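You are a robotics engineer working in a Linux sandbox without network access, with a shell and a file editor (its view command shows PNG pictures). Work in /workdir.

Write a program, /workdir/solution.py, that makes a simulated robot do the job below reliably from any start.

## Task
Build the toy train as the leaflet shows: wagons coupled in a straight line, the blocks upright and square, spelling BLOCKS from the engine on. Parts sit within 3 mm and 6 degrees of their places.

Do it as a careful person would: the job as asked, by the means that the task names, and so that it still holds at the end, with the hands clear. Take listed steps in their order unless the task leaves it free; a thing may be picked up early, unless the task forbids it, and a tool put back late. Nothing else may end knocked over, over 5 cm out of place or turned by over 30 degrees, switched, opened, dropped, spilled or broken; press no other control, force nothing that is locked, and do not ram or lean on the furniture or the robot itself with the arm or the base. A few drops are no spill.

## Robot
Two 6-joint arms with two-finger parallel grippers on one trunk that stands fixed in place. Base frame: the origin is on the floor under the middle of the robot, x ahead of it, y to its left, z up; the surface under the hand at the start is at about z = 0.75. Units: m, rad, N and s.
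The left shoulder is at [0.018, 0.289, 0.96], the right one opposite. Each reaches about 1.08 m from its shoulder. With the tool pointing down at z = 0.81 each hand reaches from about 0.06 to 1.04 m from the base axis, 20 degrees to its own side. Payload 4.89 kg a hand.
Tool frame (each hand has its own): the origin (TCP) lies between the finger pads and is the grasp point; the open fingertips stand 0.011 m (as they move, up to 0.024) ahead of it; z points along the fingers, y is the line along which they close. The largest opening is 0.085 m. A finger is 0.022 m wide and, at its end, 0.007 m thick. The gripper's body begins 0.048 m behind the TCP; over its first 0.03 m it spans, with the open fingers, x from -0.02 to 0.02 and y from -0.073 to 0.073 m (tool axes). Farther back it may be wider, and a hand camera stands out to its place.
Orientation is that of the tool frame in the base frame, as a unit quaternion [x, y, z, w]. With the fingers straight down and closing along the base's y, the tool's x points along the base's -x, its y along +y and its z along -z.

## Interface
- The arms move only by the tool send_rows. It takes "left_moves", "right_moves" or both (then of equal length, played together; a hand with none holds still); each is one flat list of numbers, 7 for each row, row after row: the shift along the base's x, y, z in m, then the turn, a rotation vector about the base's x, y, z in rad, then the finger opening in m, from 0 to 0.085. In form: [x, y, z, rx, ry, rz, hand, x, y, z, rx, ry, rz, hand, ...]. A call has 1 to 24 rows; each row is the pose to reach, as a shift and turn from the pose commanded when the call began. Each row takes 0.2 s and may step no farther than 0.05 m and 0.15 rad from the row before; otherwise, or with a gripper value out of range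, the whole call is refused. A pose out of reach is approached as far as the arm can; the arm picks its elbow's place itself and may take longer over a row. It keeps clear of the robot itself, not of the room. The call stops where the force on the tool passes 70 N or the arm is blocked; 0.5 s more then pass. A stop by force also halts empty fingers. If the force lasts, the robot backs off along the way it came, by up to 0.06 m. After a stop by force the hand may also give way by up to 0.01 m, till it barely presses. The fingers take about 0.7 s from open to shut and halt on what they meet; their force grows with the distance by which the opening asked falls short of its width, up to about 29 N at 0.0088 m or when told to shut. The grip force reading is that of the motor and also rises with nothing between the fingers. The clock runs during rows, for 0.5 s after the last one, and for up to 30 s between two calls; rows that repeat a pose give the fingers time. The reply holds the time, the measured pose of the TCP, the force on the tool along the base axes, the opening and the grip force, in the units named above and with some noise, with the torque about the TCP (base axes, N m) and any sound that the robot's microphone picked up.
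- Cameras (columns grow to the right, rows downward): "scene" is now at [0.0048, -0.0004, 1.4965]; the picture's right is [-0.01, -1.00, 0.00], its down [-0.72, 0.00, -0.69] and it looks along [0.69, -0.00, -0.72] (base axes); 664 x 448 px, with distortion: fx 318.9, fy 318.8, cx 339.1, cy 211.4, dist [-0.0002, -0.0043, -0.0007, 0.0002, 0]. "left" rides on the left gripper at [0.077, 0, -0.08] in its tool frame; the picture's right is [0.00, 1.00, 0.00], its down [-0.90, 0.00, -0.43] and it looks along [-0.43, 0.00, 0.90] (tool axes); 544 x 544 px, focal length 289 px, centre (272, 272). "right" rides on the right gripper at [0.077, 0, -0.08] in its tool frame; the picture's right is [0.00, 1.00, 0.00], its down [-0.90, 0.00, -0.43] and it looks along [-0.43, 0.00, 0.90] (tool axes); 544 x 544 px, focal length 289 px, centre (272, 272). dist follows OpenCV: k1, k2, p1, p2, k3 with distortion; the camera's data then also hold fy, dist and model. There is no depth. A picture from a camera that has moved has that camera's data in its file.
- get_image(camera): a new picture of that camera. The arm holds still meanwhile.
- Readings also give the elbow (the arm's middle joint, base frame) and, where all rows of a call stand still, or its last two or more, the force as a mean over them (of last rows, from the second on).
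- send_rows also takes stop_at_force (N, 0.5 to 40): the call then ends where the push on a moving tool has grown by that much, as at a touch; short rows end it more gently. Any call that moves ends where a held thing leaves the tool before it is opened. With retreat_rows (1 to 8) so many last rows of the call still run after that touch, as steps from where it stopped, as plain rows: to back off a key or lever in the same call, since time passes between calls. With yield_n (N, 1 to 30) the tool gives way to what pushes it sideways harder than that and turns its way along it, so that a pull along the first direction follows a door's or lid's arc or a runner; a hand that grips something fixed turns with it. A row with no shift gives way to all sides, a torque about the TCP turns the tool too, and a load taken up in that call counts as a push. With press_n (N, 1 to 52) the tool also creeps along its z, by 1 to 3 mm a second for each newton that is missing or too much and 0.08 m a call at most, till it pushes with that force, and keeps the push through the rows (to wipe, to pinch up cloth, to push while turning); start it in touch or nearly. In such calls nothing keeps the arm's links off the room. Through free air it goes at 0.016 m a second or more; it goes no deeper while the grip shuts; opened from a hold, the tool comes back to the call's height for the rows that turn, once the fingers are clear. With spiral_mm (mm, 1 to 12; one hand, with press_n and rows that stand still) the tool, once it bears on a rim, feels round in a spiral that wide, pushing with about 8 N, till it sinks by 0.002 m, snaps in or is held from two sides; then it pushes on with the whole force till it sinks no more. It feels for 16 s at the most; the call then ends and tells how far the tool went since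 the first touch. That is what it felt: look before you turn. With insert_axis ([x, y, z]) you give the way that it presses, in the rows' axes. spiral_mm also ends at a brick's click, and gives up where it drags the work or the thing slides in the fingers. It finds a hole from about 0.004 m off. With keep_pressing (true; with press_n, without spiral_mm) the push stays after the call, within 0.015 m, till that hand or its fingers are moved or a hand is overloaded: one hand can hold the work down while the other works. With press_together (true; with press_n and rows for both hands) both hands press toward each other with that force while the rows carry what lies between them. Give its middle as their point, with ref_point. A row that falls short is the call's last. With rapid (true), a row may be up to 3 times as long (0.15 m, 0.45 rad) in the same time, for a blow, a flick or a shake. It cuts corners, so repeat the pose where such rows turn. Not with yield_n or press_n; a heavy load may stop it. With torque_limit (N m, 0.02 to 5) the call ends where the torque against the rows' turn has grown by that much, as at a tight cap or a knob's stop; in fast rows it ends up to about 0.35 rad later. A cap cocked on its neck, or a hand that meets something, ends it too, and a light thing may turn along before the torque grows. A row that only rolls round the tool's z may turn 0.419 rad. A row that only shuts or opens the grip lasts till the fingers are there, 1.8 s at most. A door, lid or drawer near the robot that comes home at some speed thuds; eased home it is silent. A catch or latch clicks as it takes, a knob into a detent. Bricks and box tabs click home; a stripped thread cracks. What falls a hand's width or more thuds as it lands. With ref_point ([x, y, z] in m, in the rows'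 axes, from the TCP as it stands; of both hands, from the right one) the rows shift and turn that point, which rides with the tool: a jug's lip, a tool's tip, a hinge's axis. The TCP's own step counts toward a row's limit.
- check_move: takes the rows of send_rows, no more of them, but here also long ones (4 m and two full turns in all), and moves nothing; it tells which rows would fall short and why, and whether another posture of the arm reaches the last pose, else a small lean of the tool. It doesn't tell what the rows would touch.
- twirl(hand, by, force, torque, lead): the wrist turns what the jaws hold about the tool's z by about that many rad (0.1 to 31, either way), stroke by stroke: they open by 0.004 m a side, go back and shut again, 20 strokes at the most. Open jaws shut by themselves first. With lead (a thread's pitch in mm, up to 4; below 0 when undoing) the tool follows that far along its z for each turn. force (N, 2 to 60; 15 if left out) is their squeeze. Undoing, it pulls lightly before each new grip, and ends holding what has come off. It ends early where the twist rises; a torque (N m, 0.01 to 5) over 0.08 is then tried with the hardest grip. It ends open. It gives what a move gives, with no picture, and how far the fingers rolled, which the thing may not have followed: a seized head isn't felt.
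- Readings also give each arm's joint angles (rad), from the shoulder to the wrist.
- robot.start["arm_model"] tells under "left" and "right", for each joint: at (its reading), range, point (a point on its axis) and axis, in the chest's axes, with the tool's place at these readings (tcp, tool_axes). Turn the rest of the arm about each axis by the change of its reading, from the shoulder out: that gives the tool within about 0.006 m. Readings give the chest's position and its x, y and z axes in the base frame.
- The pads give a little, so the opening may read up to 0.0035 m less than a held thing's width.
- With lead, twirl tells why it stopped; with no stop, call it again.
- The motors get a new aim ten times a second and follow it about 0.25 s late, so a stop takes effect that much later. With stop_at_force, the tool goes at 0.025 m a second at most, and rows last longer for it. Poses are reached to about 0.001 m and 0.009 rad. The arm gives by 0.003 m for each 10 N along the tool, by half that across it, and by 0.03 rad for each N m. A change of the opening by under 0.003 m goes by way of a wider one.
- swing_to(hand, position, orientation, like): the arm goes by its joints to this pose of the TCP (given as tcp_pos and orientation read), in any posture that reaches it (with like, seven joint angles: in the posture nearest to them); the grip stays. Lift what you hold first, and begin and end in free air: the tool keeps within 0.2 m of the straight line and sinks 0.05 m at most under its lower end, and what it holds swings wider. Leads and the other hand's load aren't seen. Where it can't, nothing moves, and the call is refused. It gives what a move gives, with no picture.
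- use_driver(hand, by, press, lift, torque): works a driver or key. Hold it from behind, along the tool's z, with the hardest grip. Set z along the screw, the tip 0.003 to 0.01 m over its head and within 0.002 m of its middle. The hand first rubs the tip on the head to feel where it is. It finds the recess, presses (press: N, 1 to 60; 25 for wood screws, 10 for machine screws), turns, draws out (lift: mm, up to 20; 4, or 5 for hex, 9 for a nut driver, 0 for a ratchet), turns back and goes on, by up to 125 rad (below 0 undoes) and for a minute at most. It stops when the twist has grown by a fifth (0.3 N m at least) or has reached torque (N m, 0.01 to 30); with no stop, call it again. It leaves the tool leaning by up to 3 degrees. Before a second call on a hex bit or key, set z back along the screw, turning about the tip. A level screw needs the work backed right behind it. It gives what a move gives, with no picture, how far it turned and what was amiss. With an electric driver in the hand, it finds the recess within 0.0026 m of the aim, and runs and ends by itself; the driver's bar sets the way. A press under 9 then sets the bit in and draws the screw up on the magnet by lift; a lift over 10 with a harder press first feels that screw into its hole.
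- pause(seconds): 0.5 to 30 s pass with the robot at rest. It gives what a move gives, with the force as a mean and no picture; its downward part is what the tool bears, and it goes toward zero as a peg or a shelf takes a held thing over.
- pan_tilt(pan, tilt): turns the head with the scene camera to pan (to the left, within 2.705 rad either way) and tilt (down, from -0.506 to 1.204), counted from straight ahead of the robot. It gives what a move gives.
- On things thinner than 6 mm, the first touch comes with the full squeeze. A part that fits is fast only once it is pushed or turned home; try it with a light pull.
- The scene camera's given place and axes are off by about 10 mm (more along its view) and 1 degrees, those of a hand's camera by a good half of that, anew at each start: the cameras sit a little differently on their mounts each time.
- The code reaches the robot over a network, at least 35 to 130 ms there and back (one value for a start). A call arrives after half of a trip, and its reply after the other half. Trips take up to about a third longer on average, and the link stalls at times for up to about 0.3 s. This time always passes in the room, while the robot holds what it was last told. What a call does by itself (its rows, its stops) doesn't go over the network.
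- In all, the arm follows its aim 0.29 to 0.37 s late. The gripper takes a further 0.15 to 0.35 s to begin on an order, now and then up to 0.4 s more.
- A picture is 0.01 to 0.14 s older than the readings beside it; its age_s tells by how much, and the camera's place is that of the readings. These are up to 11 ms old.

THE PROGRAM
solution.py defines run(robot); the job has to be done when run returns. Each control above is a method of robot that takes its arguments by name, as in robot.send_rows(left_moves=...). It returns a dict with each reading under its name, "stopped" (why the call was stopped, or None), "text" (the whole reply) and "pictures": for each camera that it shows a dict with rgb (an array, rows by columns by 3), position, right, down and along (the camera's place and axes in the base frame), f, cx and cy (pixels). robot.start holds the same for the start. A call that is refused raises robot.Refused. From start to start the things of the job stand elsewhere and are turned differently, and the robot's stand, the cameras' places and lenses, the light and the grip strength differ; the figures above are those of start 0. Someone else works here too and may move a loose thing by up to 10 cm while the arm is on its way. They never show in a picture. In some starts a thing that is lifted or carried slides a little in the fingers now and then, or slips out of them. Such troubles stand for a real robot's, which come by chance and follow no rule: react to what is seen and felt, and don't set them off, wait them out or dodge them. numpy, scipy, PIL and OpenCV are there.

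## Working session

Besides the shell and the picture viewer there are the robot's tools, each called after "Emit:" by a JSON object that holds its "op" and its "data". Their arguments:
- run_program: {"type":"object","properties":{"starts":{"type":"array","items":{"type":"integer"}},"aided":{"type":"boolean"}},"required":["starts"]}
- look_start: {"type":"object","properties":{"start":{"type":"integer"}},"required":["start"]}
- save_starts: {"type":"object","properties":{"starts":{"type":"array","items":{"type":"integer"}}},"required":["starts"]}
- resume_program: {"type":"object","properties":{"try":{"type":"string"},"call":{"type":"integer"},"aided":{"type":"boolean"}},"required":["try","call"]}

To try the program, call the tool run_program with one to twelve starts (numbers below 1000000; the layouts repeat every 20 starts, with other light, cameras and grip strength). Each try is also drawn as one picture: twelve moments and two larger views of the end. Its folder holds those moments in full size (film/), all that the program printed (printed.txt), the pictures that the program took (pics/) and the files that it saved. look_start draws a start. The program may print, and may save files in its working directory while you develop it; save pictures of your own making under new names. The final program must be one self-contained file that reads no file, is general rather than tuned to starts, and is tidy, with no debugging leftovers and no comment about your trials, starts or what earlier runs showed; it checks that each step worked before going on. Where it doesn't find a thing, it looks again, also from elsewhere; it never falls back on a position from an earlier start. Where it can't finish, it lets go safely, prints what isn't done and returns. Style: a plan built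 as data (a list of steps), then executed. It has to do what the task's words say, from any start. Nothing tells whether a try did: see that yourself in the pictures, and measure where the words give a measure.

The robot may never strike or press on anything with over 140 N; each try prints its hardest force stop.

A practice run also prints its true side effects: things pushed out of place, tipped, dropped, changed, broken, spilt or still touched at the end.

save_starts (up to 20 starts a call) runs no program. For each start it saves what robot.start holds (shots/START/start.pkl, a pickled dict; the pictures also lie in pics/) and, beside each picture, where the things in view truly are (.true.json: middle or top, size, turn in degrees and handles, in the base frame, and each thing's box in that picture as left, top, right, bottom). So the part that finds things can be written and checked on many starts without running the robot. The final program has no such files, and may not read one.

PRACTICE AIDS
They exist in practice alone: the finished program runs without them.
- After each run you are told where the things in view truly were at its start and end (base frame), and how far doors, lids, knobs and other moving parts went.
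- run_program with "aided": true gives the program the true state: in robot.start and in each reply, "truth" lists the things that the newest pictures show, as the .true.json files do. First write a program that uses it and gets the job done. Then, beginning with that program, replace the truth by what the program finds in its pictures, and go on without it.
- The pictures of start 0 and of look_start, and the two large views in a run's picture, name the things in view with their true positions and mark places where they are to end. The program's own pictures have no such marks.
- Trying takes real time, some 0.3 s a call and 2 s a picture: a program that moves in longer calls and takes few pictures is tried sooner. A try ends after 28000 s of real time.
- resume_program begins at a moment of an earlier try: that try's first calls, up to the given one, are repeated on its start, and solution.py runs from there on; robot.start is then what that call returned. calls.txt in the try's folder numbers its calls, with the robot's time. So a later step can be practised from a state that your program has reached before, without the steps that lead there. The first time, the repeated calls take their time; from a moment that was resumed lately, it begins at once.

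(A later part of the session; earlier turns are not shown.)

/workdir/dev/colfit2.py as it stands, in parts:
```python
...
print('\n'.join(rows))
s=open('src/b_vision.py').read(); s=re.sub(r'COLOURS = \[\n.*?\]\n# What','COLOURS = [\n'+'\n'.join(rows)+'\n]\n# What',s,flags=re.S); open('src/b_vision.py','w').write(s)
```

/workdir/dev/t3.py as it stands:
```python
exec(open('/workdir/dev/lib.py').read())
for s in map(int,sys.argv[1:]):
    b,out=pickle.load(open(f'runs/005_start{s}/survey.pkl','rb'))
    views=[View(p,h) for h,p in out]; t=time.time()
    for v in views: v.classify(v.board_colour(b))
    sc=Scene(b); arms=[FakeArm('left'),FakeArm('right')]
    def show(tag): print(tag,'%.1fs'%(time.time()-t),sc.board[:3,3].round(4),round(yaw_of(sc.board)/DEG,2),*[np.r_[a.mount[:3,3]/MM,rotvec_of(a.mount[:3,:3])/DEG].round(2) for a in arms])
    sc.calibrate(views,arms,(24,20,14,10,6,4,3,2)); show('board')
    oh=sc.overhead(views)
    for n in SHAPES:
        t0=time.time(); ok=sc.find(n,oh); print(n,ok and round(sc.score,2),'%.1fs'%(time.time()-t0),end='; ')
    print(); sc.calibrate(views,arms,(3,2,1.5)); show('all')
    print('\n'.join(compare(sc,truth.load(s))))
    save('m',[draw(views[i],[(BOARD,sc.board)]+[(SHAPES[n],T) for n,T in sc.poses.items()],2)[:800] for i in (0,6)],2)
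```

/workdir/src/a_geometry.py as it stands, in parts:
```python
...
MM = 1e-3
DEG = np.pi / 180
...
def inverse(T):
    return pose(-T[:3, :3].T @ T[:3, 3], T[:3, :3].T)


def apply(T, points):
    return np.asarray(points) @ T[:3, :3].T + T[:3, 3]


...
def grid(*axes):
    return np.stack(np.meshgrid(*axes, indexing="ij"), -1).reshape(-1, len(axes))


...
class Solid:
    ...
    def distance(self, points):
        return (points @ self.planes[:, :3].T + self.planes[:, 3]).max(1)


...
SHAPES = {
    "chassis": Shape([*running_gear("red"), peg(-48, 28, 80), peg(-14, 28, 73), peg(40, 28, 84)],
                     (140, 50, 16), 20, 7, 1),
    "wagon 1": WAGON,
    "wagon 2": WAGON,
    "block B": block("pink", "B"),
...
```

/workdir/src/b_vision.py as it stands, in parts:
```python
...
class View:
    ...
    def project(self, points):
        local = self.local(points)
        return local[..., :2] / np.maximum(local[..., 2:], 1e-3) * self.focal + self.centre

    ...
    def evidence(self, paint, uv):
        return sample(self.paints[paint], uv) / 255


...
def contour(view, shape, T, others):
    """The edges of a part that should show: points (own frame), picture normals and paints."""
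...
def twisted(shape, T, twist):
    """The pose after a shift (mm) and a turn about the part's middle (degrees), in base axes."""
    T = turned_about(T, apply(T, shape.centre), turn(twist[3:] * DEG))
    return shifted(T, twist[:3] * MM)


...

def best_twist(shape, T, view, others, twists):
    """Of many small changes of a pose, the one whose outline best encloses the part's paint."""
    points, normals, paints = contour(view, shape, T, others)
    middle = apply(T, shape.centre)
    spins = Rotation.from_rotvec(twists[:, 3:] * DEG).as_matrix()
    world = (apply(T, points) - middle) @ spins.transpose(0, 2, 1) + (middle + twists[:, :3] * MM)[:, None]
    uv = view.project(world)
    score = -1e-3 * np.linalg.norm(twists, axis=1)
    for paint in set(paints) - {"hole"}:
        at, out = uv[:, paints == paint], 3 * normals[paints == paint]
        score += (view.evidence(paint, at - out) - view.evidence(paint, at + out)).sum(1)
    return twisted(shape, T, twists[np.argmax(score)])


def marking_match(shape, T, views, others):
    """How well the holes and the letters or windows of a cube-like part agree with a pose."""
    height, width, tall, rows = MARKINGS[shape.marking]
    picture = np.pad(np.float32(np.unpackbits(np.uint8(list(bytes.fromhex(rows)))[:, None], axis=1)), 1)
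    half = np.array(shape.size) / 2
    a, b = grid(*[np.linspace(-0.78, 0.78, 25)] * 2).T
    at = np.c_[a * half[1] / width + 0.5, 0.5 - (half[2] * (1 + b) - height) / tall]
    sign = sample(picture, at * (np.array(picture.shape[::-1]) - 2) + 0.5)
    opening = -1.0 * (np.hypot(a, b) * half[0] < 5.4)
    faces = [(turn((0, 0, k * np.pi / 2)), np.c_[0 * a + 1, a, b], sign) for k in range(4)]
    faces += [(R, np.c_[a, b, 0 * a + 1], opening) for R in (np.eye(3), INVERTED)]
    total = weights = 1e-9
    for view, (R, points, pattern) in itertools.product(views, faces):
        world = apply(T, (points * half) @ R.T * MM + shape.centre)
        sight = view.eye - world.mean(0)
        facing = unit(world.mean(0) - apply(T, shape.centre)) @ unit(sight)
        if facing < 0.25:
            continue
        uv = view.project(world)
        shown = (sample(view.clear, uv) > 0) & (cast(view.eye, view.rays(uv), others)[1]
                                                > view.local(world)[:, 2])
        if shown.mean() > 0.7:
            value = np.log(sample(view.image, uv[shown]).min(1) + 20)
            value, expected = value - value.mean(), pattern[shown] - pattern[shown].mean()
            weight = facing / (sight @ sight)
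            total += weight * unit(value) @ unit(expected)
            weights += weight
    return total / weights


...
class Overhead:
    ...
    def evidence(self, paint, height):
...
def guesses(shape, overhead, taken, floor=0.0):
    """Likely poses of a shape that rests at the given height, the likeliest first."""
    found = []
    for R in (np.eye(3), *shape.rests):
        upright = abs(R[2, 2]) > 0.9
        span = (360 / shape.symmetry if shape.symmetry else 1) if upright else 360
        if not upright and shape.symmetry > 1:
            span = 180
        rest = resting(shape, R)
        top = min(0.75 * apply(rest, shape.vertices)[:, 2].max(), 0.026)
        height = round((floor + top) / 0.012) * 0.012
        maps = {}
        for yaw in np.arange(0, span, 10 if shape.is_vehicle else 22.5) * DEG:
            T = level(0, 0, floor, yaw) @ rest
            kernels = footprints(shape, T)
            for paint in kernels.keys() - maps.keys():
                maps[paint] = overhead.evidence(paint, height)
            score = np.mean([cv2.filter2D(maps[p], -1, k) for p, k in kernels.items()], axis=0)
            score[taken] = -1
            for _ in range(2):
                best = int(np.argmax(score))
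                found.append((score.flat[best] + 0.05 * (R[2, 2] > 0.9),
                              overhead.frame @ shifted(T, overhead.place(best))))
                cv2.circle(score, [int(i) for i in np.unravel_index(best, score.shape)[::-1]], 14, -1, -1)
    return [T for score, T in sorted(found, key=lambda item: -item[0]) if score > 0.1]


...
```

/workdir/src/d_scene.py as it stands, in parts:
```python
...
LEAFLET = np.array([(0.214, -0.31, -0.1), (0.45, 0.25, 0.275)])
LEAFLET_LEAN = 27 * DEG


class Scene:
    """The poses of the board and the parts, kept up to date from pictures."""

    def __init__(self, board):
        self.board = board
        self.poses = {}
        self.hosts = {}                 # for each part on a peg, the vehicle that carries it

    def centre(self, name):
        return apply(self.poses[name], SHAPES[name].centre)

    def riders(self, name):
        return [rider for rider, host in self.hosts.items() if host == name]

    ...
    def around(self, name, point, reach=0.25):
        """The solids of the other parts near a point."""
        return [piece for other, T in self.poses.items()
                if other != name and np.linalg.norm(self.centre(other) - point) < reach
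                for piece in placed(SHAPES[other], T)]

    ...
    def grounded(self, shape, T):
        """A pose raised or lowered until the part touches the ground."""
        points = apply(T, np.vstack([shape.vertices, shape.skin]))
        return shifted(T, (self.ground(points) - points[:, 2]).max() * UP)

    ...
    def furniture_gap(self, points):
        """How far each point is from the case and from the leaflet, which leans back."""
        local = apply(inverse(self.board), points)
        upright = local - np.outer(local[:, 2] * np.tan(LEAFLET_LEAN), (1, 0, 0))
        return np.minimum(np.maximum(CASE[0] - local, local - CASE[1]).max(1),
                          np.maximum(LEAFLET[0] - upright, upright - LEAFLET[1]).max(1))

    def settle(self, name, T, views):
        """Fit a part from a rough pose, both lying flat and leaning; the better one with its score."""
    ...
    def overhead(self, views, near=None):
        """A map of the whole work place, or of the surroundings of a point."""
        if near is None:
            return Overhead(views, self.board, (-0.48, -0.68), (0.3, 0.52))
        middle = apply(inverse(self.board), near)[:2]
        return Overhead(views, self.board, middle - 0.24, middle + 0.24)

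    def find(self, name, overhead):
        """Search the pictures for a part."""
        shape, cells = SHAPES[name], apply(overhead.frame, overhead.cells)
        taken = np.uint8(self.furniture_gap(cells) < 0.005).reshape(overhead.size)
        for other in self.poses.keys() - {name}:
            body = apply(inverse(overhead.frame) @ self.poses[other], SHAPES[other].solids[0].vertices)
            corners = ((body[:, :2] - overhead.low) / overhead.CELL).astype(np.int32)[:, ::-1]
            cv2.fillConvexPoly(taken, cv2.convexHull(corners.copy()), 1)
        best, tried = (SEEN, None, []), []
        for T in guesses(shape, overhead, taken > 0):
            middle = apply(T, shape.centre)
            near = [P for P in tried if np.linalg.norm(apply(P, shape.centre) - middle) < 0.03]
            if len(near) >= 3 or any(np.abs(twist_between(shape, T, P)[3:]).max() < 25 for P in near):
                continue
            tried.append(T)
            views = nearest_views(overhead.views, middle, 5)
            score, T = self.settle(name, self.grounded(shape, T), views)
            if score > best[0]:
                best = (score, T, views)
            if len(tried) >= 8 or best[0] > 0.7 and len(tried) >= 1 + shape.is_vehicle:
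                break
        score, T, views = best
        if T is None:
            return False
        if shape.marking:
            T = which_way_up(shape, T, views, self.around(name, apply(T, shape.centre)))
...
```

View /workdir/pics/m.png

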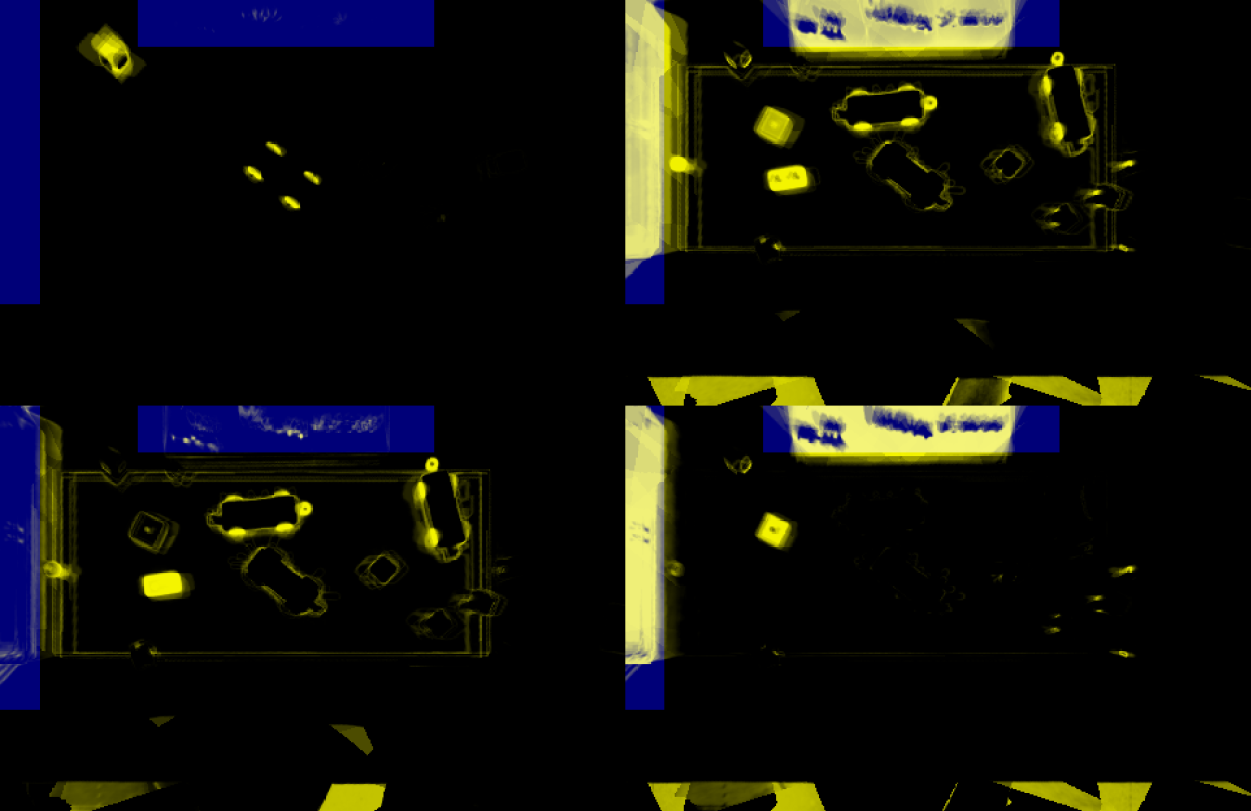

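```bash
cd /workdir && export OMP_NUM_THREADS=1 OPENBLAS_NUM_THREADS=1 && python3 - <<'E'
s=open('src/b_vision.py').read()
a=s.index('def best_twist'); b=s.index('def marking_match')
s=s[:a]+'''def best_twist(shape, T, views, others, twists):
    """Of many small changes of a pose, the one whose outline best encloses the part's paint."""
    middle = apply(T, shape.centre)
    spins = Rotation.from_rotvec(twists[:, 3:] * DEG).as_matrix().transpose(0, 2, 1)
    score = -1e-4 * np.linalg.norm(twists, axis=1)
    for view in views:
        points, normals, paints = contour(view, shape, T, others)
        keep = np.flatnonzero(paints != "hole")
        keep = keep[::len(keep) // 80 + 1]
        uv = view.project((apply(T, points[keep]) - middle) @ spins + (middle + twists[:, :3] * MM)[:, None])
        for paint in set(paints[keep]):
            at, out = uv[:, paints[keep] == paint], 3 * normals[keep][paints[keep] == paint]
            score += (view.evidence(paint, at - out) - view.evidence(paint, at + out)).sum(1) / len(keep)
    return twisted(shape, T, twists[np.argmax(score)])


'''+s[b:]
s=s.replace('''maps[paint] = overhead.evidence(paint, height)''','''maps[paint] = overhead.evidence(paint, height) ** 2 * ~taken''')
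s=s.replace('''            for _ in range(2):
                best = int''','''            for _ in range(2 if span > 1 else 5):
                best = int''')
s=s.replace("if score > 0.1]","if score > 0.08]")
open('src/b_vision.py','w').write(s)
s=open('src/d_scene.py').read()
s=s.replace('''        taken = np.uint8(self.furniture_gap(cells) < 0.005).reshape(overhead.size)
        for other in self.poses.keys() - {name}:
            body = apply(inverse(overhead.frame) @ self.poses[other], SHAPES[other].solids[0].vertices)
            corners = ((body[:, :2] - overhead.low) / overhead.CELL).astype(np.int32)[:, ::-1]
            cv2.fillConvexPoly(taken, cv2.convexHull(corners.copy()), 1)
''','''        taken = np.uint8(self.furniture_gap(cells) < 0.016).reshape(overhead.size)
        for solid, T in self.around(name, self.board[:3, 3], 1.0):
            body = apply(inverse(overhead.frame) @ T, solid.vertices)
            corners = ((body[:, :2] - overhead.low) / overhead.CELL).round().astype(np.int32)[:, ::-1]
            cv2.fillConvexPoly(taken, cv2.convexHull(corners.copy()), 1)
''')
s=s.replace('''            score, T = self.settle(name, self.grounded(shape, T), views)
            if score > best[0]:''','''            T = best_twist(shape, self.grounded(shape, T), views, [], SEARCH_TWISTS)
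            score, T = self.settle(name, self.grounded(shape, T), views)
            if score > best[0] and gap_to(apply(T, shape.skin), self.around(name, middle)) > -4 * MM:''')
s=s.replace("(-0.48, -0.68), (0.3, 0.52)","(-0.42, -0.68), (0.3, 0.52)")
s=s.replace('''LEAFLET_LEAN = 27 * DEG
''','''LEAFLET_LEAN = 27 * DEG
SEARCH_TWISTS = grid(np.arange(-18, 19, 3), np.arange(-18, 19, 3), [0], [0], [0], (-10, -5, 0, 5, 10))


def gap_to(points, solids):
    """The least distance from some points to some placed solids; negative inside."""
    gap, middle = 0.03, points.mean(0)
    spread = np.linalg.norm(points - middle, axis=1).max()
    for solid, T in solids:
        centre = apply(T, solid.centre)
        if np.linalg.norm(centre - middle) < spread + solid.radius + gap:
            near = points[np.square(points - centre).sum(1) < (solid.radius + max(gap, 0)) ** 2]
            if len(near):
                gap = min(gap, solid.distance((near - T[:3, 3]) @ T[:3, :3]).min())
    return gap
''')
open('src/d_scene.py','w').write(s)
E
(python3 dev/t3.py 0 2 > /tmp/a.txt & python3 dev/t3.py 9 15 > /tmp/b.txt; wait; cat /tmp/a.txt /tmp/b.txt | grep -E '!!|MISS|;')
```

```text
chassis 0.94 4.5s; wagon 1 0.94 4.3s; wagon 2 0.92 4.3s; block B 0.9 1.1s; block L 0.9 1.3s; block O 0.94 0.5s; block C 0.92 1.2s; block K 0.7 2.0s; block S 0.94 1.6s; cab 0.86 1.7s; boiler 0.88 1.3s; roof 0.94 1.4s; funnel 0.91 1.0s; dome 0.89 0.8s; 
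chassis 0.89 4.3s; wagon 1 0.92 4.2s; wagon 2 0.86 3.9s; block B 0.77 0.6s; block L 0.93 1.1s; block O 0.89 1.3s; block C 0.82 1.1s; block K 0.96 1.4s; block S 0.88 1.1s; cab 0.93 1.3s; boiler 0.89 1.1s; roof 0.84 1.1s; funnel 0.86 0.9s; dome 0.91 0.9s; 
chassis 0.92 4.4s; wagon 1 0.89 4.3s; wagon 2 0.89 4.4s; block B 0.93 1.4s; block L 0.94 1.4s; block O 0.92 0.9s; block C 0.81 1.3s; block K 0.87 1.6s; block S 0.84 1.4s; cab 0.91 1.4s; boiler 0.82 1.3s; roof 0.87 1.1s; funnel 0.76 1.0s; dome 0.81 0.9s; 
chassis 0.95 4.5s; wagon 1 0.92 4.3s; wagon 2 0.86 3.7s; block B 0.89 0.9s; block L 0.94 1.0s; block O 0.94 1.1s; block C 0.89 1.2s; block K 0.85 1.4s; block S 0.94 1.5s; cab 0.85 1.4s; boiler 0.9 1.3s; roof 0.91 1.0s; funnel 0.86 0.9s; dome 0.93 0.7s; 
```

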